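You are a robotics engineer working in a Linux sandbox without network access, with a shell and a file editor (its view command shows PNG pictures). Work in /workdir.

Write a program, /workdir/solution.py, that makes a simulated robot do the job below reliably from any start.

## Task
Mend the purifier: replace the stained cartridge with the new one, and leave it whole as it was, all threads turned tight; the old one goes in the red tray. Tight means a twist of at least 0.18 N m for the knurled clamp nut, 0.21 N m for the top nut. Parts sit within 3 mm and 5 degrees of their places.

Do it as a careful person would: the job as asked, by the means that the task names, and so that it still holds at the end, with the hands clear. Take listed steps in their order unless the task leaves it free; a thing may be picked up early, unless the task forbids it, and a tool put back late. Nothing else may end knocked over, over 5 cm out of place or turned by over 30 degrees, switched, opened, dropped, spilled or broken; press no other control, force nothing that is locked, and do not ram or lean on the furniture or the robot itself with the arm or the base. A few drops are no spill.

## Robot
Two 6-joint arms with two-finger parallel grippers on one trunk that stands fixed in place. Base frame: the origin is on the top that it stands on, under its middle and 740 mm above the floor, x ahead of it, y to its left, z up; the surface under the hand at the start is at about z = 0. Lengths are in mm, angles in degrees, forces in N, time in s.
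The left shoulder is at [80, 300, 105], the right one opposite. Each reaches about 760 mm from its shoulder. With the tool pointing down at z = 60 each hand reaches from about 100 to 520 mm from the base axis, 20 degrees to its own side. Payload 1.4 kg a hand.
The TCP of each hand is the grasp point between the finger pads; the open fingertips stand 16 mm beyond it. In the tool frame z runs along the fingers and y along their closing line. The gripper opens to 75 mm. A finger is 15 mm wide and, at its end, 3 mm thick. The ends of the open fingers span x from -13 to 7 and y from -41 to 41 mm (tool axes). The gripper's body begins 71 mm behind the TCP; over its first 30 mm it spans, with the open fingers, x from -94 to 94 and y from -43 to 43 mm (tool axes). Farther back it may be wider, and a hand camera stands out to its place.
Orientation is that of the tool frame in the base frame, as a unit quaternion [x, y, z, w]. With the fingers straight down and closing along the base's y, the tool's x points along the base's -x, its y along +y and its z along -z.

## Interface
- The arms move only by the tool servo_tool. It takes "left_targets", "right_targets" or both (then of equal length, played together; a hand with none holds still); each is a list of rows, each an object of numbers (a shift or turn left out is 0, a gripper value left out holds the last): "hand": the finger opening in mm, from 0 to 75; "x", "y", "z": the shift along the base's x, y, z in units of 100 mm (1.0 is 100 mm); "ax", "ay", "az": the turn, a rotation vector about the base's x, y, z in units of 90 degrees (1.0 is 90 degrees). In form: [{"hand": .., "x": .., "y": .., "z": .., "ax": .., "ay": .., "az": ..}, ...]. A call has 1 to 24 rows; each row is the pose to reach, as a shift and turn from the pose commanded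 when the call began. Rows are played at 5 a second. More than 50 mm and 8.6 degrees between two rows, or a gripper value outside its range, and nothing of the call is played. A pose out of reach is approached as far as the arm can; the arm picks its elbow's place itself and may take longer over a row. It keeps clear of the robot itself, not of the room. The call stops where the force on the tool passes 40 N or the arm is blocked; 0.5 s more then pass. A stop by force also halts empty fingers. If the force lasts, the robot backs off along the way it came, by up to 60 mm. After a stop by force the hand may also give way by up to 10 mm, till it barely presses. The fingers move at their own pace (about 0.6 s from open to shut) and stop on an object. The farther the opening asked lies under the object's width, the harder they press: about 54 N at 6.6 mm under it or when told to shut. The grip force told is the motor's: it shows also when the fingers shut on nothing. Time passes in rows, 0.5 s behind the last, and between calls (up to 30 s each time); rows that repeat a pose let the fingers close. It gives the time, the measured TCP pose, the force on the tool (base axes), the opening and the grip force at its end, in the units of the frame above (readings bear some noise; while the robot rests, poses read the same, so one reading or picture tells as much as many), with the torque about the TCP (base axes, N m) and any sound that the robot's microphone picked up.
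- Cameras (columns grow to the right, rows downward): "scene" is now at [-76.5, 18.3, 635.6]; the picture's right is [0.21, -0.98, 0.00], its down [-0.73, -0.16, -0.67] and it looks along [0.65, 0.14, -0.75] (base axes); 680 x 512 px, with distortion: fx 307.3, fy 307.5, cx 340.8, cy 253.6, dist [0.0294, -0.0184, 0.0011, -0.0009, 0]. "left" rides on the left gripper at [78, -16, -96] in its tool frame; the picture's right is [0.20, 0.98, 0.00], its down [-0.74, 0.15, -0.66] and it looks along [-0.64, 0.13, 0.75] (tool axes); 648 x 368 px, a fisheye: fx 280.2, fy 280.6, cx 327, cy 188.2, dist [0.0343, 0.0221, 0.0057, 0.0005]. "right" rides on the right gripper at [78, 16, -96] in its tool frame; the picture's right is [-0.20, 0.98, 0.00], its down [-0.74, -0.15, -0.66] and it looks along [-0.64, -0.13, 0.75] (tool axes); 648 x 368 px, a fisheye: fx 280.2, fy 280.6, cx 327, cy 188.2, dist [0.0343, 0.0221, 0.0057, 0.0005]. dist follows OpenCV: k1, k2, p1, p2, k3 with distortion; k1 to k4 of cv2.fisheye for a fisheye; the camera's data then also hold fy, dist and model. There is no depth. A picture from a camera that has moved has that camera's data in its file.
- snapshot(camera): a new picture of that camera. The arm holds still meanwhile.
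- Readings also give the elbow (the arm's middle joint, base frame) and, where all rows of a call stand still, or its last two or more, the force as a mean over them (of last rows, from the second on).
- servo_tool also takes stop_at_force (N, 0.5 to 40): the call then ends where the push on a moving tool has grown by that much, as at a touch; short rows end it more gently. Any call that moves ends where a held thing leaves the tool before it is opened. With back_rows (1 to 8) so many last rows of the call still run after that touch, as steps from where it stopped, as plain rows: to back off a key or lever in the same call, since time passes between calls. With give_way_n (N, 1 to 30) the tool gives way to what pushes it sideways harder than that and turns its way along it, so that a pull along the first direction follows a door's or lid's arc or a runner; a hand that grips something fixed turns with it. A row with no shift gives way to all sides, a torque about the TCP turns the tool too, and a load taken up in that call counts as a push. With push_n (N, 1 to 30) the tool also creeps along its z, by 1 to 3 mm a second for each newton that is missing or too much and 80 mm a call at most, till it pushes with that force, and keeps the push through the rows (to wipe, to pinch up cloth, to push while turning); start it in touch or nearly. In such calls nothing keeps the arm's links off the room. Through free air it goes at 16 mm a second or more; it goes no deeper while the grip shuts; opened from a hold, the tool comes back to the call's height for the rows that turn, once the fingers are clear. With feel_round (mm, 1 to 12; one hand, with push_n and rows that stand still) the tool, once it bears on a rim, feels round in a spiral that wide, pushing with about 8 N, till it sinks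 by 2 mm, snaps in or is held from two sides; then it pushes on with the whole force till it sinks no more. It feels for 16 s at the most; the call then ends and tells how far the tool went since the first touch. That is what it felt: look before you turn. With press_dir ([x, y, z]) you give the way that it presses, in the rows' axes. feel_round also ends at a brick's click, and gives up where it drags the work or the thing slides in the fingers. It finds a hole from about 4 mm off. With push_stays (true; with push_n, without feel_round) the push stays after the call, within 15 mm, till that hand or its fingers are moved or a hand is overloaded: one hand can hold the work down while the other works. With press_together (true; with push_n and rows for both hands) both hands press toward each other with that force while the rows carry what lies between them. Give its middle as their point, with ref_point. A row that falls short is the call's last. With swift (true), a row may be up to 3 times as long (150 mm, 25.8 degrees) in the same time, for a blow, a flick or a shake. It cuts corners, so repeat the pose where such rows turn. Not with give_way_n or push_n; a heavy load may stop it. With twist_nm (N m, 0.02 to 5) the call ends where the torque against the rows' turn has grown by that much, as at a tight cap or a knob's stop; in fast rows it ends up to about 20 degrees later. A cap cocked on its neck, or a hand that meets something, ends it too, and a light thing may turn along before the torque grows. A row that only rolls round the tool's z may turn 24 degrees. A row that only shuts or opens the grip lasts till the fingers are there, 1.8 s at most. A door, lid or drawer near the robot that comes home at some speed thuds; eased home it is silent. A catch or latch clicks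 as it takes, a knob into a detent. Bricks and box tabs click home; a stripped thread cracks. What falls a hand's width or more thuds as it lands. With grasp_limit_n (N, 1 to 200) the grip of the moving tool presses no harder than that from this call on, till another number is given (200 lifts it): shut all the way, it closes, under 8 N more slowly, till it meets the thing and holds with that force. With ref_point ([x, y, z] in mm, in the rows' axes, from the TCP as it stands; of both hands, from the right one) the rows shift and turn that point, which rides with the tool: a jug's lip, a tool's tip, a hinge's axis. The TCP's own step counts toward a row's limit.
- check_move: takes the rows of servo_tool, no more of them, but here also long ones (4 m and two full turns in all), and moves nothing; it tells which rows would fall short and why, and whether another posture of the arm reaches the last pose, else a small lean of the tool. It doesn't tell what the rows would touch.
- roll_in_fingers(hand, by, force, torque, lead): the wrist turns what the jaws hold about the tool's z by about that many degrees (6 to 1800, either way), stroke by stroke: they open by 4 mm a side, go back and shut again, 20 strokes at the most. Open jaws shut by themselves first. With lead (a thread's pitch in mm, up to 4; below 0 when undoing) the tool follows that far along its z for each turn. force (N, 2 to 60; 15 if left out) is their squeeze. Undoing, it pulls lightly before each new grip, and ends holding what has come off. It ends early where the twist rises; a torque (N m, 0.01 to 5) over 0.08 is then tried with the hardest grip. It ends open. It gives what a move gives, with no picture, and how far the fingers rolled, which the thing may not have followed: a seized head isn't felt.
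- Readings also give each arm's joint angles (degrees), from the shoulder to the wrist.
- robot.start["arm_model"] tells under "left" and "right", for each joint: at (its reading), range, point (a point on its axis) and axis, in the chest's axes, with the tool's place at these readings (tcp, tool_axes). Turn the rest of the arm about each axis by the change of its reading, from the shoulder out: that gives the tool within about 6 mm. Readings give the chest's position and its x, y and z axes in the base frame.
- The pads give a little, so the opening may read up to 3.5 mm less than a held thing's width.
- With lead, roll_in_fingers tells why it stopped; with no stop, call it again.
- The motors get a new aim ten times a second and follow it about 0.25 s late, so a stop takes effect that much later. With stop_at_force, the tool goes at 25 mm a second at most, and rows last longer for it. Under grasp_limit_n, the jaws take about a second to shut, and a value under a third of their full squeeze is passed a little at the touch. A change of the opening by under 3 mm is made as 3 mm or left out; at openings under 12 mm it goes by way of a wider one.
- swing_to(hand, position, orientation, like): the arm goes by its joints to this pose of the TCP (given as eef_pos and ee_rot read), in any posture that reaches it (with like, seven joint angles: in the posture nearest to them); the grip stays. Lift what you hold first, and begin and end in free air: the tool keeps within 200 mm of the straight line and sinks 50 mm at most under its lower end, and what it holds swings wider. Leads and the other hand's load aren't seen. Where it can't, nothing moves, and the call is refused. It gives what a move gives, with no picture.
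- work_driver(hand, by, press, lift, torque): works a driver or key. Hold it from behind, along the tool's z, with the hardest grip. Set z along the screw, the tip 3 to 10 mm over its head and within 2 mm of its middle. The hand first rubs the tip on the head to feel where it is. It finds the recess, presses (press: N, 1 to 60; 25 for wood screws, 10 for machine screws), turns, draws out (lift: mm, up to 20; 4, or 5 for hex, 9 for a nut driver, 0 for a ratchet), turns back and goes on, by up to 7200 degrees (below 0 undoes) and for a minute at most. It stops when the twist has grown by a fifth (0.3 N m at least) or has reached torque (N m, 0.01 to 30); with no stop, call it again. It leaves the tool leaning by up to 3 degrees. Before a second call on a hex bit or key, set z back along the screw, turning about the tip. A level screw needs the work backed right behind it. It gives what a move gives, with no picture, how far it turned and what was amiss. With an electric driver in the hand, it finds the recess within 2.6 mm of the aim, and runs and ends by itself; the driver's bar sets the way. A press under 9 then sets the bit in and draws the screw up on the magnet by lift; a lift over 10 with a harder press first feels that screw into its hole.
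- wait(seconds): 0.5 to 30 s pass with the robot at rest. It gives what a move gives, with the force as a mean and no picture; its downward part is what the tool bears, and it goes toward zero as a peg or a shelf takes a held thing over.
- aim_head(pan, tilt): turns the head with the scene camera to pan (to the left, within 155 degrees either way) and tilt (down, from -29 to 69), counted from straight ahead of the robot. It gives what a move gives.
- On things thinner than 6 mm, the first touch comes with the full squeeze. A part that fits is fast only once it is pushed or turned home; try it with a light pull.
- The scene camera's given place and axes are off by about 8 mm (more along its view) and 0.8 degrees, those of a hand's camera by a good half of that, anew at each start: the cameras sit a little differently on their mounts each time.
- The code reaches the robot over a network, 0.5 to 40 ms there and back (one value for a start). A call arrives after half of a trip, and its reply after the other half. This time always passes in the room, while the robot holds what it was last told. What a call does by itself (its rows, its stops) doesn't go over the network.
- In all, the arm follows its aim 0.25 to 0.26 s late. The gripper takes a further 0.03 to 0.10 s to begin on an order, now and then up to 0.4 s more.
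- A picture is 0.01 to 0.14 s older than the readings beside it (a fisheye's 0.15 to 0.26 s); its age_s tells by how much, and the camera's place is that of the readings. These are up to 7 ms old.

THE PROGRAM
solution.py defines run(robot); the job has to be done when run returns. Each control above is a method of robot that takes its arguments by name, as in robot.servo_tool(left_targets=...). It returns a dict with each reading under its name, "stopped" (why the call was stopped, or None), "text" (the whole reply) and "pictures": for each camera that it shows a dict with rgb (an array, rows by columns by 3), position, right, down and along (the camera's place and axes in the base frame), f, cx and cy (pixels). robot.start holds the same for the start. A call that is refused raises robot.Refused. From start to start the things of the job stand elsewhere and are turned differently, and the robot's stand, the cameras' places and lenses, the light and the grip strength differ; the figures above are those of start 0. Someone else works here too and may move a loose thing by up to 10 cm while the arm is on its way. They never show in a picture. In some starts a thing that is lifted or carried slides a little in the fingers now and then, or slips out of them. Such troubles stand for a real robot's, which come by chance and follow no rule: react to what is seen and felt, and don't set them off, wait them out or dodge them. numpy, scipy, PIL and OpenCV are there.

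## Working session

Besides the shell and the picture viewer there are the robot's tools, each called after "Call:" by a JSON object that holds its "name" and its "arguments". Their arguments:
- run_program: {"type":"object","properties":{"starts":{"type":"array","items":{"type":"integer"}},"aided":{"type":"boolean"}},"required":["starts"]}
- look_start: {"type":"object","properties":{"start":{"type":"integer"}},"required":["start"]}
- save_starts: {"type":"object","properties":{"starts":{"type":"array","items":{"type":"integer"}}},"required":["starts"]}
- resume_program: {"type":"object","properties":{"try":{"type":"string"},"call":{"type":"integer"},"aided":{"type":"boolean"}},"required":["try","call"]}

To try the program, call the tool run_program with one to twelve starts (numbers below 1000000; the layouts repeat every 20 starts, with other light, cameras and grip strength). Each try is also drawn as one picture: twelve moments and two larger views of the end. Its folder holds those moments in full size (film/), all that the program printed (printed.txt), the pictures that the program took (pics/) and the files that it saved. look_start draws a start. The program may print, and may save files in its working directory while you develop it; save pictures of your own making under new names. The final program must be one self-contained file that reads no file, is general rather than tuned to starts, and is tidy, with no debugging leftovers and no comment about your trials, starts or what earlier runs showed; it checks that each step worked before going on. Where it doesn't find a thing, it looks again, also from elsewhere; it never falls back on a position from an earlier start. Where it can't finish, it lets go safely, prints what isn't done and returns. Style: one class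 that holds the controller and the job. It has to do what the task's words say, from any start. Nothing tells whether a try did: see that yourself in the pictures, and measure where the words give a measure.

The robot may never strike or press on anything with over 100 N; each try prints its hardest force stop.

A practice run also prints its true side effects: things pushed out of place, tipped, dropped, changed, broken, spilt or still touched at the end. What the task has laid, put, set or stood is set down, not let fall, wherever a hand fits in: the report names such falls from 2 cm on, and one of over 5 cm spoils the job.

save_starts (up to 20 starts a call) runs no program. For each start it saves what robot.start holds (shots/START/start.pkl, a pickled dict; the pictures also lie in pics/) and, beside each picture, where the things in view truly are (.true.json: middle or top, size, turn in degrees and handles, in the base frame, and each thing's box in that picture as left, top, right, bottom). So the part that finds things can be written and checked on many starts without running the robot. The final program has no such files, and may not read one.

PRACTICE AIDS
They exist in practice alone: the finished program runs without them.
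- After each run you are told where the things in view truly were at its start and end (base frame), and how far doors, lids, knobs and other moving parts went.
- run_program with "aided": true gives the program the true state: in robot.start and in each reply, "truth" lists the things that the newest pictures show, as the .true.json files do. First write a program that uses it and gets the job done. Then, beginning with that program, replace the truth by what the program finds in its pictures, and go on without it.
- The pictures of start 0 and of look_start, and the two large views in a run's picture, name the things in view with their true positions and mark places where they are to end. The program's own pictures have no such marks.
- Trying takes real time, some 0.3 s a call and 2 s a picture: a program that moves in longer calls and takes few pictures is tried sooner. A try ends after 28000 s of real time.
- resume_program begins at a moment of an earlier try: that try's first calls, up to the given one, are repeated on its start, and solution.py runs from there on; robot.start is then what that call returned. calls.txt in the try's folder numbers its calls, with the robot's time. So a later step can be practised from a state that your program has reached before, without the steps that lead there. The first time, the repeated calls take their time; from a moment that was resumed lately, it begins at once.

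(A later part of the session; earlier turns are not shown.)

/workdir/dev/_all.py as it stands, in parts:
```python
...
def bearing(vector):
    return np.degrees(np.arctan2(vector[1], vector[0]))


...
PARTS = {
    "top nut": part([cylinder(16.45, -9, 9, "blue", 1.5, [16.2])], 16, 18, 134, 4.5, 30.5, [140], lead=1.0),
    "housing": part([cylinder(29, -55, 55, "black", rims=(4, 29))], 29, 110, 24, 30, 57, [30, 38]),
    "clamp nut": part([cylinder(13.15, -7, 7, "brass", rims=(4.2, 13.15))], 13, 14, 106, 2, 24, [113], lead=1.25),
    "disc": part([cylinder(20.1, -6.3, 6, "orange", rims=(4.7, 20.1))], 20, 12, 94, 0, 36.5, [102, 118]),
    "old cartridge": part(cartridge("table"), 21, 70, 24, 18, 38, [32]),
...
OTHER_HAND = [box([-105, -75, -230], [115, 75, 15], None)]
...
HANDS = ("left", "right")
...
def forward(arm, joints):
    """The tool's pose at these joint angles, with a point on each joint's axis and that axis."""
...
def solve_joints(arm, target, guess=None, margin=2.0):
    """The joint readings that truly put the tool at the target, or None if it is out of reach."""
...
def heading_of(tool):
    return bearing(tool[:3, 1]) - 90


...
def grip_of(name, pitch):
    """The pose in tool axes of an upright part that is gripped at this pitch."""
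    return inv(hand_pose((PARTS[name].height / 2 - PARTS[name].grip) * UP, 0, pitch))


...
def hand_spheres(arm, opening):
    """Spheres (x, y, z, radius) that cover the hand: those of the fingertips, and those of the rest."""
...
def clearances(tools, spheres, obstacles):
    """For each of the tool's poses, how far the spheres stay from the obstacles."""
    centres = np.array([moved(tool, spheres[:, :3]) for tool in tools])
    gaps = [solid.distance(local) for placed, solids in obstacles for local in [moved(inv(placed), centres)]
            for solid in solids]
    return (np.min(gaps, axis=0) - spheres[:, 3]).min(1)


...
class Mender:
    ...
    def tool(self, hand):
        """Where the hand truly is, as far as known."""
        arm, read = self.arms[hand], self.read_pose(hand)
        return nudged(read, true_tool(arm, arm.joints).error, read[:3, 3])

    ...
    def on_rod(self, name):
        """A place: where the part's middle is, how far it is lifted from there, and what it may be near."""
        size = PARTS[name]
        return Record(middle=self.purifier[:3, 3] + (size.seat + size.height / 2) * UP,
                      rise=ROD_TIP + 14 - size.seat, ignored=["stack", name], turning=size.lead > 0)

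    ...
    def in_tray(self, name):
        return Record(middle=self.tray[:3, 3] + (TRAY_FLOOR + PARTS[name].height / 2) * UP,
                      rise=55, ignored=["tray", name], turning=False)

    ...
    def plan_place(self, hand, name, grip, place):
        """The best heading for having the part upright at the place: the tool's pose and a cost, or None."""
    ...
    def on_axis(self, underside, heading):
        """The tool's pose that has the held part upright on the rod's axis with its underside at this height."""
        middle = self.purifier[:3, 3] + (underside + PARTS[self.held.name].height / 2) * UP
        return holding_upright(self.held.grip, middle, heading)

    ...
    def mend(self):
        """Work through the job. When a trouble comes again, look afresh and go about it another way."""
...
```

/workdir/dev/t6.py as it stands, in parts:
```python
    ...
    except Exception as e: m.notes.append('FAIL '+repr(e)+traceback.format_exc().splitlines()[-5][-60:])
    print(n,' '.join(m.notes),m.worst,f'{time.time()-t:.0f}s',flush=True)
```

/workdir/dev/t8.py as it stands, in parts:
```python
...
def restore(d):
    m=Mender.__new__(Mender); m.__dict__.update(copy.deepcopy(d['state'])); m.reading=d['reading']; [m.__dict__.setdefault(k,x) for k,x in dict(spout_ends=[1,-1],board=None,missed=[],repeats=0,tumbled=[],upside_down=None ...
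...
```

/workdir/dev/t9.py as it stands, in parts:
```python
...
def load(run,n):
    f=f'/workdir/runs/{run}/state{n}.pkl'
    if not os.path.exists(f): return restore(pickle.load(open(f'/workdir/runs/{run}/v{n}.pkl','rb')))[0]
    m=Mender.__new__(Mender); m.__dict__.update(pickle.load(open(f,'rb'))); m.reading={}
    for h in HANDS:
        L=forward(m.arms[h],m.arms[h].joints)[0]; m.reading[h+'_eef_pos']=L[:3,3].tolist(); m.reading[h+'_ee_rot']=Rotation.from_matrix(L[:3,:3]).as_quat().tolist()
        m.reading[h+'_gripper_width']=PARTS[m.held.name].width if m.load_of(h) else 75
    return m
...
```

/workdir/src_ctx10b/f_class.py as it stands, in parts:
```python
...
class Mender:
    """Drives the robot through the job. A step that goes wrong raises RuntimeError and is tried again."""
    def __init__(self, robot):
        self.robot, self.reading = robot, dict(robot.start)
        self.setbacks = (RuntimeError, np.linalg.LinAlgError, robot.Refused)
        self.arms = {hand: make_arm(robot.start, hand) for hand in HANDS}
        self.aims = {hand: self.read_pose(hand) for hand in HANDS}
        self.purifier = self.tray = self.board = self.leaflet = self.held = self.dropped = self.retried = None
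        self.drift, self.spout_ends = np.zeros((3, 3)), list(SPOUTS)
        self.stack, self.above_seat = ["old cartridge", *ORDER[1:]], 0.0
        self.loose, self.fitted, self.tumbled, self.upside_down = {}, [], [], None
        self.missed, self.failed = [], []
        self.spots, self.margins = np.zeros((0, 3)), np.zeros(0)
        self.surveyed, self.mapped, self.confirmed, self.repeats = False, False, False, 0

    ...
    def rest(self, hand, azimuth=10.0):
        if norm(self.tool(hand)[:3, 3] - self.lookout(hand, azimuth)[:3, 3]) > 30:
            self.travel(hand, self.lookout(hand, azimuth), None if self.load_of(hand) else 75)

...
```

View /workdir/pics/a.png

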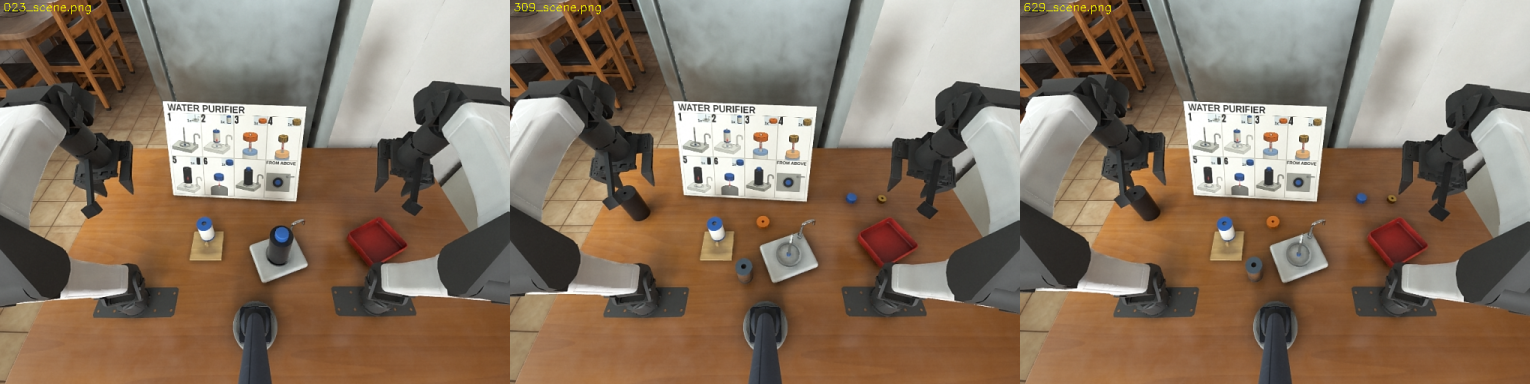

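```bash
cd /workdir; grep -n "checkpoint\|SETBACK" runs/029_start76/log.txt | cut -c1-150 | head -40; cat dev/t8.py; ls dev/*.py | tr '\n' ' '; cat src/e_arm.py
```

```text
1:[0 t0] checkpoint stack ['top nut'] held None fitted 0 wall 0
12:[26 t32] checkpoint stack ['top nut'] held None fitted 0 wall 133
48:[66 t127] checkpoint stack ['housing'] held top nut fitted 0 wall 570
50:[67 t130] SETBACK RuntimeError('the top nut slipped out of the fingers') ['step:1852', 'park:1543', 'travel:1975', 'travel:966', 'play:2013', 'chec
51:[67 t130] checkpoint stack ['housing'] held None fitted 0 wall 579
54:[69 t131] checkpoint stack ['housing'] held None fitted 0 wall 584
55:[69 t131] SETBACK RuntimeError('the top nut is still on the rod') ['step:1854', 'stand_up:1571', 'check_free:1453']
56:[69 t131] checkpoint stack ['top nut'] held None fitted 0 wall 584
68:[82 t146] checkpoint stack ['housing'] held top nut fitted 0 wall 653
73:[92 t161] checkpoint stack ['housing'] held None fitted 0 wall 716
84:[106 t181] checkpoint stack ['clamp nut'] held housing fitted 0 wall 802
89:[114 t199] checkpoint stack ['clamp nut'] held None fitted 0 wall 879
141:[160 t304] checkpoint stack ['disc'] held clamp nut fitted 0 wall 1527
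146:[168 t316] checkpoint stack ['disc'] held None fitted 0 wall 1581
156:[180 t329] checkpoint stack ['old cartridge'] held disc fitted 0 wall 1637
158:[181 t332] SETBACK RuntimeError('the disc slipped out of the fingers') ['step:1852', 'park:1543', 'travel:1975', 'travel:966', 'play:2013', 'check
159:[181 t332] checkpoint stack ['old cartridge'] held None fitted 0 wall 1650
163:[183 t333] checkpoint stack ['disc'] held None fitted 0 wall 1656
173:[195 t346] checkpoint stack ['old cartridge'] held disc fitted 0 wall 1713
178:[204 t362] checkpoint stack ['old cartridge'] held None fitted 0 wall 1775
186:[212 t376] SETBACK RuntimeError('the old cartridge slipped out of the fingers') ['step:1856', 'pull_off:1714', 'slide:859', 'play:2013', 'check_ho
187:[212 t376] checkpoint stack [] held None fitted 0 wall 1818
190:[214 t377] checkpoint stack ['old cartridge'] held None fitted 0 wall 1823
197:[224 t390] SETBACK RuntimeError('the old cartridge slipped out of the fingers') ['step:1856', 'pull_off:1714', 'slide:859', 'play:2013', 'check_ho
198:[224 t390] checkpoint stack [] held None fitted 0 wall 1866
201:[226 t391] checkpoint stack ['old cartridge'] held None fitted 0 wall 1871
209:[229 t397] checkpoint stack ['old cartridge'] held None fitted 0 wall 1889
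215:[236 t412] SETBACK RuntimeError('the purifier was not made out where it was expected') ['step:1856', 'pull_off:1708', 'grip_on_rod:1643', 'seek_pu
216:[236 t412] checkpoint stack ['old cartridge'] held None fitted 0 wall 1931
224:[246 t425] checkpoint stack [] held old cartridge fitted 0 wall 1984
230:[256 t445] checkpoint stack [] held None fitted 0 wall 2066
274:[306 t504] checkpoint stack ['new cartridge'] held None fitted 1 wall 2316
304:[340 t544] checkpoint stack ['disc'] held None fitted 2 wall 2481
371:[409 t697] checkpoint stack ['clamp nut'] held None fitted 3 wall 3480
425:[476 t791] checkpoint stack ['housing'] held None fitted 4 wall 3948
498:[562 t963] checkpoint stack ['top nut'] held None fitted 5 wall 4869
from T import *
import re,copy
def restore(d):
    m=Mender.__new__(Mender); m.__dict__.update(copy.deepcopy(d['state'])); m.reading=d['reading']; [m.__dict__.setdefault(k,x) for k,x in dict(spout_ends=[1,-1],board=None,missed=[],repeats=0,tumbled=[],upside_down=None,mapped=True,failed=[],confirmed=False).items()]; return m,make_view(d['pic'],d['pose'].copy(),None if d['tool'] is None else d['tool'].copy(),d['opening'])
if __name__=='__main__':
  res={}
  for s in (0,1,4,6,9,11,13,16):
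    L=open(f'/workdir/runs/016_start{s}/log.txt').read().splitlines(); seen=set()
    for i,l in enumerate(L):
        g=re.match(r'\[(\d+) t\d+\]\s+before shut ([a-z ]+) \[\s*(\S+)\s+(\S+)',l)
        if g and abs(float(g[3]))<5 and abs(float(g[4]))<5 and g[2] not in seen:
            name=g[2]; seen.add(name); n=int(g[1])
            while not os.path.exists(f'/workdir/runs/016_start{s}/v{n}.pkl'): n-=1
            d=pickle.load(open(f'/workdir/runs/016_start{s}/v{n}.pkl','rb')); m,v=restore(d); hand=d['camera']
            st=m.stack; m.stack=st[:-1] if name not in('housing',) else st
            ok=m.sight_purifier(hand,v); size=PARTS[name]
            seat=m.purifier@pose((size.seat+size.height/2)*UP)
            f=fit_body(v,size.solids,seat,spread([4,4,4],1),[(m.purifier,FRAME)],reaches=(9,6,4,3,2,2))
            R=pose(turn=[0,0,heading_of(v.tool)])[:3,:3]; e=(f.pose[:3,3]-seat[:3,3])@R
            res.setdefault(name,[]).append(e); print(s,n,name,hand,ok,e,turn_of(f.pose@inv(seat))@R,round(f.support,2),f.count)
  for k,e in res.items(): print(k,np.median(e,0),np.std(e,0))
dev/T.py dev/_all.py dev/base.py dev/build.py dev/c1.py dev/c2.py dev/dbg.py dev/e1.py dev/e2.py dev/e3.py dev/e30.py dev/e31.py dev/e32.py dev/e4.py dev/e5.py dev/e6.py dev/e7.py dev/e8.py dev/ed.py dev/f1.py dev/fake.py dev/final_10b.py dev/fing.py dev/h1.py dev/h2.py dev/h3.py dev/k1.py dev/kin.py dev/mont.py dev/n1.py dev/n2.py dev/n3.py dev/n4.py dev/n5.py dev/p1.py dev/p2.py dev/p3.py dev/p4.py dev/p5.py dev/r1.py dev/r2.py dev/r3.py dev/r4.py dev/r5.py dev/r6.py dev/r7.py dev/s1.py dev/smoke.py dev/t1.py dev/t10.py dev/t2.py dev/t3.py dev/t4.py dev/t5.py dev/t6.py dev/t7.py dev/t8.py dev/t9.py dev/u1.py dev/u2.py dev/u3.py dev/u4.py dev/u5.py dev/u6.py dev/u7.py dev/u8.py dev/u9.py dev/v1.py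 dev/v2.py dev/v3.py dev/v4.py dev/vis.py dev/w1.py dev/x2.py dev/y1.py dev/y2.py dev/y3.py 
# ---------------------------------------------------------------- the arms

JOINTS = [0, 1, 3, 4, 5, 6]
# An arm's error is a sum of joint offsets, sag of four joints, an offset of the tool, an offset
# of the base, and play that holds only near the present posture. These are their deviations.
PLAY = np.array([0.8, 0.8, 0.8, 0.3, 0.3, 0.3])
BACKLASH = 0.4
ERROR_SPREAD = np.r_[0.7, 0.7, 0.7, 1.5, 1.5, 2.5, [0.6] * 4, [1.5] * 3, [0.4] * 3, 12, 12, 2, 1.5, PLAY]


def make_arm(start, hand):
    model, chest = start["arm_model"][hand], np.array(start["chest position"])
    tool = pose(np.array(model["tcp"]) + chest)
    tool[:3, :3] = Rotation.from_matrix(np.array(model["tool_axes"]).T).as_matrix()
    points = np.array(model["point"])[JOINTS] + chest
    return Record(rest=np.array(model["at"])[JOINTS], limits=np.array(model["range"])[JOINTS], tool=tool,
                  points=points, axes=unit(np.array(model["axis"])[JOINTS]), base=points[0] * [1, 1, 0],
                  side=1 if hand == "left" else -1, mount=MOUNTS[hand], joints=np.array(model["at"])[JOINTS],
                  error=np.zeros(len(ERROR_SPREAD)), doubt=np.diag(ERROR_SPREAD ** 2))


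def forward(arm, joints):
    """The tool's pose at these joint angles, with a point on each joint's axis and that axis."""
    chain, points, axes = np.eye(4), np.empty((6, 3)), np.empty((6, 3))
    for k, (point, axis, angle) in enumerate(zip(arm.points, arm.axes, joints - arm.rest)):
        points[k], axes[k] = chain[:3, :3] @ point + chain[:3, 3], chain[:3, :3] @ axis
        step = pose(point, axis * angle)
        step[:3, 3] -= step[:3, :3] @ point
        chain = chain @ step
    return chain @ arm.tool, points, axes


def error_slopes(tool, points, axes):
    """How each term of the arm's error shifts and turns the tool; the first six are the joints'."""
    slopes = np.zeros((6, len(ERROR_SPREAD)))
    slopes[:3, :6], slopes[3:, :6] = np.radians(np.cross(axes, tool[:3, 3] - points)).T, axes.T
    levers = tool[:3, 3] - 100 * tool[:3, 2] - points
    load = axes[:, 1] * levers[:, 0] - axes[:, 0] * levers[:, 1]
    slopes[:, 6:10] = slopes[:, 1:5] * load[1:5] / [300, 300, 100, 100]
    slopes[:3, 10:13] = slopes[3:, 13:16] = tool[:3, :3]
    slopes[:3, 16:19], slopes[:, 20:] = np.eye(3), np.eye(6)
    slopes[[0, 1, 5], 19] = np.radians(-tool[1, 3]), np.radians(tool[0, 3] - 280), 1
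    return slopes


def true_tool(arm, joints):
    """Where the tool is believed to be at these joint readings, with the error and its slopes."""
    tool, points, axes = forward(arm, joints)
    slopes = error_slopes(tool, points, axes)
    error = slopes[:, :-6] @ arm.error[:-6] + play_kept(joints - arm.joints) * arm.error[-6:]
    return Record(pose=nudged(tool, error, tool[:3, 3]), error=error, slopes=slopes, points=points)


def solve_joints(arm, target, guess=None, margin=2.0):
    """The joint readings that truly put the tool at the target, or None if it is out of reach."""
    facing = -arm.side * bearing(target[:3, 3] - arm.base)
    joints = np.array([facing, 0, 90, 60, 90, 0] if guess is None else guess, float)
    weights = np.array([1, 1, 1, 3.5, 3.5, 3.5])
    for _ in range(16):
        tool = true_tool(arm, joints)
        turn = np.degrees(cv2.Rodrigues(target[:3, :3] @ tool.pose[:3, :3].T)[0][:, 0])
        miss = weights * np.r_[target[:3, 3] - tool.pose[:3, 3], turn]
        if norm(miss) < 0.2:
            room = np.minimum(joints - arm.limits[:, 0], arm.limits[:, 1] - joints)
            return joints if room.min() > margin else None
        slopes = weights[:, None] * tool.slopes[:, :6]
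        step = np.linalg.solve(slopes.T @ slopes + 0.01 * np.eye(6), slopes.T @ miss)
        joints += step * min(1, 35 / np.abs(step).max())
    return None


def play_kept(travel):
    """The play found in one posture says less the farther the joints turn from it."""
    return np.exp(-norm(travel) / 40)


def track_joints(arm, joints):
    kept = np.r_[np.ones(len(arm.error) - 6), np.full(6, play_kept(joints - arm.joints))]
    arm.joints, arm.error = joints, arm.error * kept
    arm.doubt = arm.doubt * np.outer(kept, kept) + np.diag((1 - kept ** 2) * ERROR_SPREAD ** 2)


def share_of(fit, prior, slopes, doubt):
    """A Kalman update: the part of a fit's change that falls to one of its causes, and the doubt left of it."""
    gain = doubt @ slopes.T @ inv(prior)
    return gain @ fit.change, doubt - gain @ (prior - fit.covariance) @ gain.T


def hand_pose(point, heading, pitch):
    """The tool with its grip point here, its fingers down and leaning by pitch toward the heading."""
    return pose(point, [0, 0, heading]) @ pose(turn=[0, 180 - pitch, 0]) @ pose(-GRIP_POINT)


def heading_of(tool):
    return bearing(tool[:3, 1]) - 90


def pitch_of(tool):
    return np.degrees(np.arctan2(-tool[2, 0], -tool[2, 2]))


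def grip_of(name, pitch):
    """The pose in tool axes of an upright part that is gripped at this pitch."""
    return inv(hand_pose((PARTS[name].height / 2 - PARTS[name].grip) * UP, 0, pitch))


def holding_upright(grip, middle, heading):
    """The tool's pose that has a part with this grip upright with its middle here."""
    return pose(middle, [0, 0, heading - heading_of(inv(grip))]) @ inv(grip)


def wide_for(name):
    return min(75.0, 2 * PARTS[name].radius + 22)


def lifted(transform, height):
    return pose(height * UP) @ transform


def hand_spheres(arm, opening):
    """Spheres (x, y, z, radius) that cover the hand: those of the fingertips, and those of the rest."""
    finger = np.array([[0, 1, 4, 6], [-3, 2, -3, 9], [-8, 4, -20, 12], [-26, 4, -24, 10], [-6, 12, -48, 15],
                       [-42, 9, -50, 14], [-78, 10, -72, 15]]) + [0, opening / 2, 0, 0]
    fingers = np.stack([finger, finger * [1, -1, 1, 1]], 1).reshape(-1, 4)
    body = [[x, y, -88, 20] for x in (-74, -35, 5) for y in (-45, 0, 45)]
    body += [[0, 0, -135, 36], [0, 0, -185, 42], [45, 0, -125, 22], [84, -17 * arm.side, -104, 30]]
    return fingers[:6], np.vstack([fingers[6:], body])


def headroom(tool, spheres):
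    """How far the spheres stay above the table."""
    return np.min(moved(tool, spheres[:, :3])[:, 2] - spheres[:, 3])


def stand_in(arm, name, grip, lying=False):
    """The grip on an upright stand-in for a part that is to be set down.

    With that on the table, the part is as nearly upright, or lying, as the table lets the hand come."""
    size, sense, spheres = PARTS[name], np.sign(pitch_of(inv(grip))), hand_spheres(arm, wide_for(name))[1]
    standing, level = range(0, 21, 2), range(90, 69, -2)
    for tilt in (*level, *standing) if lying else (*standing, *level):
        height = size.radius * np.sin(np.radians(tilt)) + size.height / 2 * np.cos(np.radians(tilt))
        result = grip @ pose(turn=-sense * tilt * grip[1, :3]) @ pose((size.height / 2 - height) * UP)
        if headroom(lifted(inv(result), size.height / 2), spheres) > 8:
            return result
    return grip


def clearances(tools, spheres, obstacles):
    """For each of the tool's poses, how far the spheres stay from the obstacles."""
    centres = np.array([moved(tool, spheres[:, :3]) for tool in tools])
    gaps = [solid.distance(local) for placed, solids in obstacles for local in [moved(inv(placed), centres)]
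            for solid in solids]
    return (np.min(gaps, axis=0) - spheres[:, 3]).min(1)


def backed_off(arm, tool, way, thing):
    """The tool drawn back against the way till, with its fingers shut, it can be lowered beside the thing."""
    spheres = np.vstack(hand_spheres(arm, 0))
    swept = np.vstack([spheres + np.r_[rise * tool[2, :3], 0] for rise in range(0, 41, 8)])
    tools = [pose(-back * way) @ tool for back in range(0, 130, 2)]
    touching = np.flatnonzero(clearances(tools[:-1], swept, [thing]) < 3)
    return tools[touching.max(initial=-1) + 1]


def steps_between(first, last, length, angle):
    """Poses on the straight way from the first to the last, no farther apart than length and angle."""
    shift, turn = last[:3, 3] - first[:3, 3], turn_of(last @ inv(first))
    count = int(max(norm(shift) / length, norm(turn) / angle)) + 1
    return [nudged(first, np.r_[shift, turn] * k / count, first[:3, 3]) for k in range(1, count + 1)]


def joint_steps(arm, first, last, length, angle):
    """Like steps_between, along the straight way in joint angles."""
    count = 1
    while True:
        tools = [true_tool(arm, joints).pose for joints in np.linspace(first, last, count + 1)]
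        excess = max(max(norm(b[:3, 3] - a[:3, 3]) / length, norm(turn_of(b @ inv(a))) / angle)
                     for a, b in zip(tools, tools[1:]))
        if excess <= 1:
            return tools[1:]
        count = int(count * excess) + 1
```

```bash
cd /workdir/dev; cat fake.py | head -80; cat smoke.py; cat > q1.py <<'E'
from t8 import *
def state(run,call):
    fs=sorted(glob.glob(f'/workdir/runs/{run}/v*.pkl'),key=lambda f:int(os.path.basename(f)[1:-4]))
    f=[f for f in fs if int(os.path.basename(f)[1:-4])<=call][-1]
    return restore(pickle.load(open(f,'rb')))[0]
if __name__=='__main__':
    m=state('029_start76',209); name='old cartridge'
    print(m.stack,{k:v[:3,3] for k,v in m.loose.items()},m.purifier[:3,3],m.tray[:3,3],bearing(m.tray[:3,0]))
    for hand in HANDS:
        for pitch in (14,20,26,32,38,44):
            r=[m.plan_place(hand,name,grip_of(name,pitch),p) for p in (m.on_rod(name),m.in_tray(name))]
            print(hand,pitch,[x and (round(x.cost,1),round(heading_of(x.tool))) for x in r])
E
python q1.py
```

```text
"a kinematic stand-in for the robot, with true poses in place of vision, to test the planning"
from T import *
class FakeRobot:
    class Refused(Exception): pass
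    def __init__(s,n):
        s.start={k:v for k,v in pickle.load(open(f'/workdir/shots/{n}/start.pkl','rb')).items()}
        s.arms={h:make_arm(s.start,h) for h in HANDS}; s.r=dict(s.start); s.T={h:readpose(s.start,h) for h in HANDS}; s.trace=[]; s.t=0
    def servo_tool(s,swift=False,**k):
        for h in HANDS:
            if h+'_targets' not in k: continue
            rows=k[h+'_targets']; assert len(rows)<=24; o=s.T[h]; a=s.arms[h]; s.t+=.5
            for row in rows:
                T=nudged(o,np.array([row.get(c,0)*f for c,f in zip(("x","y","z","ax","ay","az"),(100,100,100,90,90,90))]),o[:3,3]); m=3 if swift else 1
                assert norm(T[:3,3]-s.T[h][:3,3])<50*m and norm(turn_of(T@inv(s.T[h])))<8.6*m,'row too long'
                q=solve_joints(a,T,a.joints,margin=-.5); assert q is not None,'limit'
                a.joints=q; s.T[h]=T; s.t+=.2
                if 'hand' in row: s.r[h+'_gripper_width']=row['hand'] or s.width; s.t+=.5
                s.trace.append((h,T))
            s.r[h+'_eef_pos']=T[:3,3].tolist(); s.r[h+'_ee_rot']=Rotation.from_matrix(T[:3,:3]).as_quat().tolist(); s.r[h+'_joint angles']=np.insert(q,2,0).tolist()
        return dict(s.r,stopped=None)
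    def aim_head(s,**k): return dict(s.r,stopped=None)
def truths(n):
    T={}
    for f in glob.glob(f'/workdir/shots/{n}/pics/*.true.json'):
        for t in json.load(open(f))['things']: T[t['name']]=t
    return T
class Fake(Mender):
    def __init__(s,n):
        Mender.__init__(s,FakeRobot(n)); T=truths(n); s.notes=[]; s.worst=(99,'')
        s.P=pose(np.array(T['top nut']['centre'])*[1,1,0],[0,0,T['top nut']['yaw']])
        s.tr=pose(np.array(T['red tray']['centre'])*[1,1,0],[0,0,T['red tray']['yaw']])
        c=T['new cartridge']; s.c=pose(c['centre']) if c['centre'][2]>30 else pose(c['centre'],[0,0,c['yaw']+90])@pose(turn=[0,90,0])
        t=T['purifier leaflet']; s.L=pose(np.array(t['centre'])*[1,1,0],[0,0,t['yaw']+90])@pose([-96,0,0],[0,36,0]); s.b=np.array(T['spare board']['centre'])
    def survey(s):
        for hand in HANDS:
            s.slide(hand, pose([-70, 0, 25]) @ s.tool(hand), 35); s.travel(hand, s.lookout(hand))
        s.purifier,s.tray,s.leaflet=s.P,s.tr,s.L; s.loose['new cartridge']=s.c
        g=np.stack([*np.mgrid[120:521:20,-420:501:20],np.zeros((21,47))],-1).reshape(-1,3)
        gap=clearances([pose(p+5*UP) for p in g],np.zeros((1,4)),[o for o in s.obstacles('left') if o[0][2,3]<100]+[(pose(s.b*[1,1,0]),[box([-45,-45,0],[45,45,8],None)]),(s.P@pose(turn=[0,0,bearing(s.P[:3,3]+[76,0,0])-bearing(s.P[:3,0])]),[box([0,-30,0],[120,30,50],None)])])
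        s.spots=g[gap>50]
        for hand in HANDS: s.face_purifier(hand); s.rest(hand)
    def look(s,c): return Record(tool=s.tool(c) if c!='scene' else None)
    def sight_purifier(s,*a): return True
    def measure_grip(s,*a): return True
    def spot_part(s,*a): return True
    def spot_tray(s,*a): return True
    def screens(s,*a): return []
    def brief(s,*a,**k): pass
    def say(s,*a,**k): pass
    def checkpoint(s,*a): pass
    def press_down(s,hand,target,deepest): s.slide(hand,target); return 0
    def shut(s,hand,name,grip):
        s.robot.width=PARTS[name].width; Mender.shut(s,hand,name,grip); T=s.tool(hand)
        s.notes.append(f"{name[:3]}:{hand[0]}{np.degrees(np.arcsin(-T[2,0])):.0f}/{wrapped(heading_of(T)-bearing(T[:3,3]-s.arms[hand].base)):.0f}")
    def unscrew(s,name,heading):
        hand,middle=s.held.hand,s.on_rod(name).middle; a,b=s.swing(hand,name,s.held.grip,middle,heading); s.notes.append(f'sw{b-a:.0f}')
        s.stroke(middle,heading,b,8,False); s.stroke(middle+8*UP,a,b,8,True)
    def let_go(s,rise):
        T=s.tool(s.held.hand); s.notes.append(f"@{T[0,3]:.0f},{T[1,3]:.0f}"); Mender.let_go(s,rise)
    def travel(s,hand,goal,opening=None):
        k=len(s.robot.trace); a=s.tool(hand); Mender.travel(s,hand,goal,opening); tools=[a]+[T for h,T in s.robot.trace[k:]]
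        tools=[t for a,b in zip(tools,tools[1:]) for t in steps_between(a,b,10,5)]
        g=s.room(hand,tools,s.opening(hand),load=s.held if s.held and s.held.hand==hand else None)
        if g.min()<s.worst[0]: s.worst=(round(g.min(),1),len(s.notes),round(g[0]),round(g[-1]))
import T as _T
_T.bare_table=lambda *a:(np.ones(3,bool),np.ones(3,bool))
"run the built solution.py on a kinematic stand-in whose eyes are the truth"
import sys,os,pickle,json,glob,time
os.makedirs('/tmp/smoke',exist_ok=True); os.chdir('/tmp/smoke')
exec(compile(open('/workdir/solution.py').read(),'solution.py','exec'))
class Robot:
    class Refused(Exception): pass
    def __init__(s,n):
        s.start=pickle.load(open(f'/workdir/shots/{n}/start.pkl','rb')); s.r=dict(s.start); s.arms={h:make_arm(s.start,h) for h in HANDS}
        s.T={h:pose(s.r[h+'_eef_pos']) for h in HANDS}
        for h in HANDS: s.T[h][:3,:3]=Rotation.from_quat(s.r[h+'_ee_rot']).as_matrix()
    def servo_tool(s,swift=False,**k):
        for h in HANDS:
            if h+'_targets' not in k: continue
            rows=k[h+'_targets']; assert len(rows)<=24; o=s.T[h]; a=s.arms[h]
            for row in rows:
                T=nudged(o,np.array([row.get(c,0)*f for c,f in zip(("x","y","z","ax","ay","az"),(100,100,100,90,90,90))]),o[:3,3]); m=3 if swift else 1
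                assert norm(T[:3,3]-s.T[h][:3,3])<50*m and norm(turn_of(T@inv(s.T[h])))<8.6*m,'row too long'
                a.joints=solve_joints(a,T,a.joints,margin=-5); s.T[h]=T
                if 'hand' in row: s.r[h+'_gripper_width']=row['hand']
            s.r[h+'_eef_pos']=T[:3,3].tolist(); s.r[h+'_ee_rot']=Rotation.from_matrix(T[:3,:3]).as_quat().tolist(); s.r[h+'_joint angles']=np.insert(a.joints,2,0).tolist()
        return dict(s.r,stopped=None)
    def aim_head(s,**k): return dict(s.r,stopped=None)
    def snapshot(s,camera): return dict(s.r,stopped=None)
run(Robot(int(sys.argv[1]) if len(sys.argv)>1 else 0))Traceback (most recent call last):
  File "/workdir/dev/q1.py", line 7, in <module>
    m=state('029_start76',209); name='old cartridge'
  File "/workdir/dev/q1.py", line 4, in state
    f=[f for f in fs if int(os.path.basename(f)[1:-4])<=call][-1]
      ~~~~~~~~~~~~~~~~~~~~~~~~~~~~~~~~~~~~~~~~~~~~~~~~~~~~~~~^^^^
IndexError: list index out of range
```

```bash
cd /workdir/dev; ls ../runs/029_start76 | head -50 | tr '\n' ' '; echo; for r in ../runs/*/; do n=$(ls $r | grep -c '^v[0-9]*.pkl'); s=$(ls $r | grep -c '^state'); [ $n -gt 0 -o $s -gt 0 ] && echo -n "$(basename $r):$n/$s "; done; echo; df -h /workdir | tail -1; ls ../shots; nproc
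```

```text
calls.txt film film.png log.txt pics printed.txt solution.py state0.pkl state106.pkl state114.pkl state160.pkl state168.pkl state180.pkl state181.pkl state183.pkl state195.pkl state204.pkl state212.pkl state214.pkl state224.pkl state226.pkl state229.pkl state236.pkl state246.pkl state256.pkl state26.pkl state306.pkl state340.pkl state409.pkl state476.pkl state562.pkl state66.pkl state67.pkl state69.pkl state82.pkl state92.pkl 
016_start0:0/34 016_start1:0/14 016_start11:0/30 016_start13:0/24 016_start16:0/27 016_start4:0/20 016_start6:0/34 016_start9:0/26 017_start22:0/17 017_start23:0/15 017_start24:0/16 017_start25:0/22 017_start27:0/17 017_start28:0/9 017_start30:0/21 017_start32:0/20 017_start33:0/18 017_start34:0/18 017_start35:0/17 017_start39:0/19 022_start41:0/20 022_start43:0/18 022_start44:0/12 022_start48:0/18 022_start50:0/17 022_start52:0/18 022_start53:0/18 022_start54:0/18 022_start55:0/17 022_start57:0/20 022_start58:0/17 022_start59:0/17 024_start58:0/8 025_start58:0/15 027_start60:0/19 027_start66:0/6 027_start67:0/20 028_start61:0/30 028_start63:0/49 028_start64:0/28 028_start68:0/28 028_start70:0/28 028_start72:0/26 028_start73:0/39 028_start74:0/28 028_start76:0/31 028_start77:0/31 028_start78:0/27 028_start79:0/28 029_start61:0/28 029_start63:0/28 029_start64:0/27 029_start72:0/32 029_start73:0/33 029_start76:0/29 029_start77:0/24 029_start79:0/27 029_start80:0/28 029_start81:0/26 029_start82:0/31 029_start83:0/29 030_start84:117/26 030_start85:118/11 030_start86:77/22 030_start87:76/22 030_start88:80/23 030_start89:81/22 030_start90:78/22 030_start91:85/22 030_start92:81/22 030_start93:115/15 030_start94:147/37 030_start95:85/24 
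/dev/vda        252G  4.2G   78G   6% /
0
1
10
11
12
13
14
15
16
17
18
19
2
3
4
5
6
7
8
9
2
```

```bash
cd /workdir/dev; cat > q1.py <<'E'
from t8 import *
def state(run,call,cls=None):
    d=pickle.load(open(f'/workdir/runs/{run}/state{call}.pkl','rb'))
    m=(cls or Mender).__new__(cls or Mender); m.__dict__.update(d); m.reading={}
    for k,x in dict(spout_ends=[1,-1],board=None,missed=[],repeats=0,tumbled=[],upside_down=None,mapped=True,failed=[],confirmed=False).items(): m.__dict__.setdefault(k,x)
    for h,a in m.arms.items():
        T=forward(a,a.joints)[0]; m.reading[h+'_eef_pos']=T[:3,3].tolist(); m.reading[h+'_ee_rot']=Rotation.from_matrix(T[:3,:3]).as_quat().tolist()
        m.reading[h+'_joint angles']=np.insert(a.joints,2,0).tolist(); m.reading[h+'_gripper_width']=75
    return m
if __name__=='__main__':
    m=state('029_start76',204); name='old cartridge'
    print(m.stack,{k:v[:3,3] for k,v in m.loose.items()},m.purifier[:3,3],m.tray[:3,3],bearing(m.tray[:3,0]),[m.tool(h)[:3,3] for h in HANDS])
    for hand in HANDS:
        for pitch in (14,20,26,32,38,44):
            r=[m.plan_place(hand,name,grip_of(name,pitch),p) for p in (m.on_rod(name),m.in_tray(name))]
            print(hand,pitch,[x and (round(x.cost,1),round(heading_of(x.tool))) for x in r])
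E
python q1.py; sed -n 178,232p ../runs/029_start76/log.txt | cut -c1-170 | grep -v "sight\|spot "
```

```text
['old cartridge'] {'new cartridge': array([264.01, 127.55,  37.01]), 'top nut': array([ 399.72, -320.14,    3.6 ]), 'housing': array([321.75, 401.67,  55.28]), 'clamp nut': array([118.84,  40.45,   9.12]), 'disc': array([ 321.75, -258.81,    4.13])} [196.15 -84.68   0.  ] [ 234.68 -378.53    0.  ] 116.57391007178957 [array([268.16, 337.46, 199.13]), array([ 316.73, -257.09,   43.63])]
left 14 [None, None]
left 20 [(np.float64(9.9), -86), None]
left 26 [(np.float64(5.5), -71), None]
left 32 [(np.float64(3.1), -71), None]
left 38 [(np.float64(3.1), -71), None]
left 44 [(np.float64(3.1), -71), None]
right 14 [(np.float64(5.7), -257), (4.5, -69)]
right 20 [(np.float64(8.4), -257), (4.5, -69)]
right 26 [(np.float64(12.6), -257), (np.float64(4.6), -69)]
right 32 [(np.float64(10.2), 13), (np.float64(6.8), -84)]
right 38 [(np.float64(7.6), 13), (np.float64(7.5), -99)]
right 44 [(np.float64(5.8), 13), (np.float64(7.6), 51)]
[204 t362] checkpoint stack ['old cartridge'] held None fitted 0 wall 1775
[205 t368]   travel right [196.8 -87.8 172.4] hd -258 pitch 14 miss [ 1.5 -1.8  1.1] w 64.6
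[206 t368]      TRUTH pressure disc [309.0, -240.0, 6.0] tilt 0 yaw -103.0
[210 t372]   before shut old cartridge [-0.5 -0.2 75.9] hd -257.1 F [0.7, 0.5, 0.0] T [-0.03, -0.02, 0.01] w 64.6
[211 t374]   shut True [-0.7 -0.4 23. ] hd -257.1 F [0.0, -0.2, 0.2] T [-0.02, 0.0, 0.01] w 39.7
[212 t376] INDUCED old cartridge [197.7 -83.8 146.9]
[212 t376] SETBACK RuntimeError('the old cartridge slipped out of the fingers') ['step:1856', 'pull_off:1714', 'slide:859', 'play:2013', 'check_hold:855']
[212 t376] checkpoint stack [] held None fitted 0 wall 1818
[214 t377]   on rod old cartridge True 0.0 s0.75 n138
[214 t377] checkpoint stack ['old cartridge'] held None fitted 0 wall 1823
[215 t380]   travel right [197.2 -87.7 172.4] hd -257 pitch 14 miss [-0.3 -0.1 -1.7] w 63.7
[222 t386]   before shut old cartridge [ 0.5 -0.2 75.7] hd -257.3 F [-0.2, 0.6, 0.2] T [0.0, -0.03, 0.02] w 63.7
[223 t387]   shut True [-0.  -0.2 25. ] hd -257.4 F [-0.5, -0.5, -0.1] T [0.03, -0.01, -0.01] w 39.8
[224 t390] INDUCED old cartridge [196.1 -86.3 159.8]
[224 t390] SETBACK RuntimeError('the old cartridge slipped out of the fingers') ['step:1856', 'pull_off:1714', 'slide:859', 'play:2013', 'check_hold:855']
[224 t390] checkpoint stack [] held None fitted 0 wall 1866
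[226 t391]   on rod old cartridge True 6.06 s0.70 n128
[226 t391] checkpoint stack ['old cartridge'] held None fitted 0 wall 1871
[227 t396]   travel right [ 268.4 -336.5  196.3] hd -10 pitch 16 miss [0.2 1.6 1.8] w 74.9
[229 t397] checkpoint stack ['old cartridge'] held None fitted 0 wall 1889
[230 t403]   travel right [197.  -87.8 172.4] hd -258 pitch 14 miss [ 1.4 -0.3 -1.6] w 63.8
[232 t408]   travel right [ 268.4 -336.5  196.3] hd -9 pitch 16 miss [-0.3  0.5  0. ] w 74.9
[235 t412]   travel right [ 174.9 -122.1  196.3] hd 57 pitch 16 miss [ 0.4  1.  -0.3] w 74.9
[236 t412] SETBACK RuntimeError('the purifier was not made out where it was expected') ['step:1856', 'pull_off:1708', 'grip_on_rod:1643', 'seek_purifier:1210']
[236 t412] checkpoint stack ['old cartridge'] held None fitted 0 wall 1931
[238 t416]   travel right [194.6 -85.5 172.1] hd 28 pitch 20 miss [-0.3  0.7 -0.4] w 63.8
[239 t416]   on rod old cartridge True 7.03 s0.81 n159
[243 t421]   before shut old cartridge [ 0.   0.2 82.8] hd 27.5 F [0.4, 0.2, -0.2] T [-0.04, -0.01, 0.02] w 63.8
[244 t422]   shut True [-0.1  0.1 31.8] hd 27.3 F [-0.2, 0.6, -0.3] T [-0.01, -0.04, 0.03] w 40.3
[246 t425]   grip old cartridge S0.77 [-2.1 -0.2 -0.5] [-0.2  0.7  0.2] s0.15 n25 w 40.3
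[246 t425] checkpoint stack [] held old cartridge fitted 0 wall 1984
[247 t433]   travel right [ 234.8 -376.2  117.6] hd -69 pitch 21 miss [ 0.5 -0.2  1.2] w 40.3
[248 t433]   grip old cartridge S0.76 [-0.4 -0.2  0.3] [ 0.3 -0.1 -0.1] s0.22 n37 w 40.3
[253 t442]   press -1.3 [  35.2 -290.1    2.7] hd -69.0 F [-0.1, 0.5, 2.6] T [0.03, 0.11, -0.01] w 40.3
[256 t445] checkpoint stack [] held None fitted 0 wall 2066
[257 t449]   travel left [233.4 421.6 196.3] hd 35 pitch 16 miss [-0.8  0.2 -2.8] w 74.9
[259 t454]   travel right [262.4 124.1 110.1] hd 64 pitch 20 miss [0.5 0.9 1.8] w 64.3
```

```bash
cd /workdir/dev; sed -n 200,225p ../src/f_class.py; cat ed.py; cat > q2.py <<'E'
"planning-only world: ideal arms, known poses. Counts the grips needed to get each part to its destination."
from q1 import *
import T as _T
class Ideal(Mender):
    setbacks=(RuntimeError,)
    def put(s,hand,T,joints=None):
        a=s.arms[hand]; j=solve_joints(a,T,joints,margin=-3)
        if j is None: raise RuntimeError('reach')
        a.joints=j; R=forward(a,j)[0]; s.reading[hand+'_eef_pos']=R[:3,3].tolist(); s.reading[hand+'_ee_rot']=Rotation.from_matrix(R[:3,:3]).as_quat().tolist()
    def play(s,hand,targets,openings=None,**k):
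        for t in targets: s.put(hand,t,s.arms[hand].joints)
        if openings: s.reading[hand+'_gripper_width']=list(openings.values())[-1]
        return ''
    def travel(s,hand,goal,opening=None):
        o='left' if hand=='right' else 'right'
        s.put(hand,goal); g=clearances([goal],np.vstack(hand_spheres(s.arms[hand],60)),[(s.tool(o),OTHER_HAND)])[0]
        s.nearest=min(s.nearest,g)
    def set_fingers(s,hand,opening,**k): s.reading[hand+'_gripper_width']=opening
    def look(s,c): return Record(tool=s.tool(c))
    def sight_purifier(s,*a): return 150
    def measure_grip(s,*a): return 1
    def spot_part(s,*a): return True
    def spot_tray(s,*a): return True
    def seek_part(s,*a): s.notes.append('seek')
    def spot_on_rod(s,*a): return True
    def screens(s,*a): return []
    def map_table(s):
        for h in HANDS: s.rest(h)
        s.mapped=True
    def press_down(s,hand,target,deepest): s.put(hand,target,s.arms[hand].joints); return 0
    def shut(s,hand,name,grip,rise):
        s.held=Record(name=name,hand=hand,grip=grip); s.grips+=1; s.notes.append(f'{name[:3]}:{hand[0]}'); return True
    def unscrew(s,heading): pass
    def screw_on(s,*a): pass
    def lower_on_rod(s,heading,rest): s.put(s.held.hand,s.on_axis(PARTS[s.held.name].seat,heading),s.arms[s.held.hand].joints)
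    def push(s,name): s.notes.append('push'); Mender.push(s,name)
    def step(s):
        s.above_seat=0.0
        try: return Mender.step(s)
        except RuntimeError as e: s.notes.append('!'+str(e)); raise
def fresh(run,call):
    m=state(run,call,Ideal); m.notes=[]; m.grips=0; m.nearest=999; m.setbacks=(RuntimeError,); m.retried=None; return m
import t8,q1
for mod in (_T,): mod.bare_table=lambda *a:(np.ones(3,bool),np.ones(3,bool))
def first_state(run):
    return sorted(int(os.path.basename(f)[5:-4]) for f in glob.glob(f'/workdir/runs/{run}/state*.pkl'))[1]
RUNS={}
for r in sorted(glob.glob('/workdir/runs/0[23]*')):
    r=os.path.basename(r)
    if int(r[:3])>=27 and glob.glob(f'/workdir/runs/{r}/state*.pkl'):
        d=pickle.load(open(f'/workdir/runs/{r}/state{first_state(r)}.pkl','rb'))
        if d['surveyed'] and len(d['stack'])==5: RUNS.setdefault(int(r.split('start')[1])%20,[]).append(r)
if __name__=='__main__':
    import io,contextlib
    part,parts=int(sys.argv[1]),int(sys.argv[2])
    for k,run in [(k,r) for k in sorted(RUNS) for r in RUNS[k]][part::parts]:
        m=fresh(run,first_state(run)); t=time.time()
        with contextlib.redirect_stdout(io.StringIO()) as out: m.mend()
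        print(k,run,'grips',m.grips,'near',round(m.nearest),f'{time.time()-t:.0f}s',' '.join(m.notes)[:230],out.getvalue().splitlines()[-1][:12],flush=True)
E
export OMP_NUM_THREADS=1; (timeout 550 python q2.py 0 2 > /tmp/q2_0.txt 2>&1 & timeout 550 python q2.py 1 2 > /tmp/q2_1.txt 2>&1; wait); sort -n /tmp/q2_?.txt
```

```text
    def rest(self, hand, azimuth=10.0):
        if norm(self.tool(hand)[:3, 3] - self.lookout(hand, azimuth)[:3, 3]) > 30:
            self.travel(hand, self.lookout(hand, azimuth), None if self.load_of(hand) else 75)

    # ------------------------------------------------------------ seeing

    def look(self, camera):
        picture = self.call("snapshot", camera=camera)["pictures"][camera]
        if camera == "scene":
            return make_view(picture, given_pose(picture))
        tool = self.tool(camera)
        return make_view(picture, tool @ self.arms[camera].mount, tool, self.opening(camera))

    def calibrate(self, hand):
        """Find how the camera sits on the hand from where the fingers show in its picture."""
        arm, fits = self.arms[hand], []
        for opening in (75, 45, 60):
            self.set_fingers(hand, opening)
            view = self.look(hand)
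            edges = finger_edges(view)
            prior = spread([2.5, 2.5, 6], 0.3, view.pose)
            fit = fit_edges(view, lambda *_: edges, view.tool, prior, view.pose[:3, 3], (24, 12, 12, 8, 5, 3, 2, 2))
            if fit.support > 0.7:
                fits.append(inv(fit.pose) @ view.pose)
        if not fits:
            raise RuntimeError(f"the {hand} camera doesn't show the fingers")
def sub(f,a,b,count=1):
    s=open(f).read(); assert s.count(a)>=1,(f,a); open(f,'w').write(s.replace(a,b,count))
def between(f,a,b,new):
    s=open(f).read(); i=s.index(a); j=s.index(b,i) if b else len(s); open(f,'w').write(s[:i]+new+s[j:])
A,B,C,D,E,F,G,H,I=['/workdir/src/'+n+'.py' for n in 'a_head b_things c_vision d_find e_arm f_class g_handle h_rod i_job'.split()]
X='/workdir/dev/dbg.py'
0 027_start60 grips 10 near 80 3s top:l hou:l cla:l dis:l old:l new:l dis:l cla:l hou:l top:l The purifier
0 029_start80 grips 10 near 77 3s top:l hou:l cla:l dis:l old:l new:l dis:l cla:l hou:l top:l The purifier
1 028_start61 grips 11 near 131 7s new:l top:r hou:r cla:r dis:r old:r new:r dis:r cla:r hou:r top:r The purifier
1 029_start61 grips 11 near 131 7s new:l top:r hou:r cla:r dis:r old:r new:r dis:r cla:r hou:r top:r The purifier
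1 029_start81 grips 13 near 129 10s new:l top:l hou:r cla:r dis:r old:r new:l dis:r dis:r cla:r hou:r top:l top:l The purifier
2 029_start82 grips 10 near 23 4s top:l hou:l cla:l dis:l old:l new:l dis:l cla:l hou:l top:l The purifier
3 028_start63 grips 11 near 112 8s new:l top:l hou:l cla:l dis:l old:r new:l dis:l cla:l hou:l top:l The purifier
3 029_start63 grips 11 near 130 8s new:l top:l hou:l cla:l dis:l old:r new:l dis:l cla:l hou:l top:l The purifier
3 029_start83 grips 11 near 125 10s new:l top:l hou:l cla:l dis:l old:r new:l dis:l cla:l hou:l top:l The purifier
4 028_start64 grips 11 near 146 8s top:r hou:r cla:r dis:l old:r new:l dis:l cla:r cla:r hou:r top:r The purifier
4 029_start64 grips 11 near 146 8s top:r hou:r cla:r dis:l old:r new:l dis:l cla:r cla:r hou:r top:r The purifier
4 030_start84 grips 11 near 146 8s top:r hou:r cla:r dis:l old:r new:l dis:l cla:r cla:r hou:r top:r The purifier
5 030_start85 grips 10 near 39 3s top:l hou:l cla:l dis:l old:l new:l dis:l cla:l hou:l top:l The purifier
6 027_start66 grips 10 near 27 4s top:l hou:l cla:l dis:l old:l new:l dis:l cla:l hou:l top:l The purifier
6 030_start86 grips 10 near 28 4s top:l hou:l cla:l dis:l old:l new:l dis:l cla:l hou:l top:l The purifier
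7 027_start67 grips 11 near 139 10s top:r hou:r cla:r dis:l old:r new:l dis:l cla:r cla:r hou:r top:r The purifier
7 030_start87 grips 10 near 113 6s top:l hou:l cla:l dis:l old:r new:l dis:l cla:l hou:l top:l The purifier
8 028_start68 grips 11 near 64 9s new:l top:l hou:l cla:l dis:l old:l new:l dis:l cla:l hou:l top:l The purifier
8 030_start88 grips 11 near 83 9s new:l top:l hou:l cla:l dis:l old:l new:l dis:l cla:l hou:l top:l The purifier
9 030_start89 grips 10 near 125 3s top:r hou:l cla:l dis:l old:r new:l dis:l cla:l hou:l top:l The purifier
10 028_start70 grips 10 near 113 5s top:l hou:l cla:l dis:l old:l new:l dis:l cla:l hou:l top:l The purifier
10 030_start90 grips 10 near 111 5s top:l hou:l cla:l dis:l old:l new:l dis:l cla:l hou:l top:l The purifier
11 030_start91 grips 10 near 28 6s top:l hou:l cla:l dis:l old:l new:l dis:l cla:l hou:l top:l The purifier
12 028_start72 grips 11 near 28 11s new:l top:l hou:l cla:l dis:l old:l new:l dis:l cla:l hou:l top:l The purifier
12 029_start72 grips 11 near 28 7s new:l top:l hou:l cla:l dis:l old:l new:l dis:l cla:l hou:l top:l The purifier
12 030_start92 grips 11 near 31 8s new:l top:l hou:l cla:l dis:l old:l new:l dis:l cla:l hou:l top:l The purifier
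13 028_start73 grips 12 near 132 9s new:l top:l hou:r cla:r dis:r old:r new:r dis:r cla:r hou:r top:l top:l The purifier
13 029_start73 grips 13 near 144 8s new:l top:l hou:r cla:r dis:r old:r new:l dis:r dis:r cla:r hou:r top:l top:l The purifier
13 030_start93 grips 13 near 139 8s new:l top:l hou:r cla:r dis:r old:r new:l dis:r dis:r cla:r hou:r top:l top:l The purifier
14 028_start74 grips 12 near 143 9s new:l top:l hou:r cla:r dis:r old:r new:r dis:r cla:r hou:r top:l top:l The purifier
14 030_start94 grips 12 near 154 8s new:l top:l hou:r cla:r dis:r old:r new:r dis:r cla:r hou:r top:l top:l The purifier
15 030_start95 grips 11 near 149 5s top:r hou:r cla:r dis:r old:r new:l dis:r dis:r cla:r hou:r top:r The purifier
16 028_start76 grips 11 near 86 4s top:r hou:l cla:r dis:l old:r new:l dis:l cla:l hou:l top:r top:r The purifier
16 029_start76 grips 11 near 86 4s top:r hou:l cla:r dis:l old:r new:l dis:l cla:l hou:l top:r top:r The purifier
17 028_start77 grips 11 near 33 6s new:l top:l hou:l cla:l dis:l old:l new:l dis:l cla:l hou:l top:l The purifier
17 029_start77 grips 11 near 34 6s new:l top:l hou:l cla:l dis:l old:l new:l dis:l cla:l hou:l top:l The purifier
18 028_start78 grips 10 near 149 2s top:l hou:l cla:l dis:l old:r new:l dis:l cla:l hou:l top:l The purifier
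19 028_start79 grips 10 near 40 2s top:l hou:l cla:l dis:l old:l new:l dis:l cla:l hou:l top:l The purifier
19 029_start79 grips 10 near 41 3s top:l hou:l cla:l dis:l old:l new:l dis:l cla:l hou:l top:l The purifier
```

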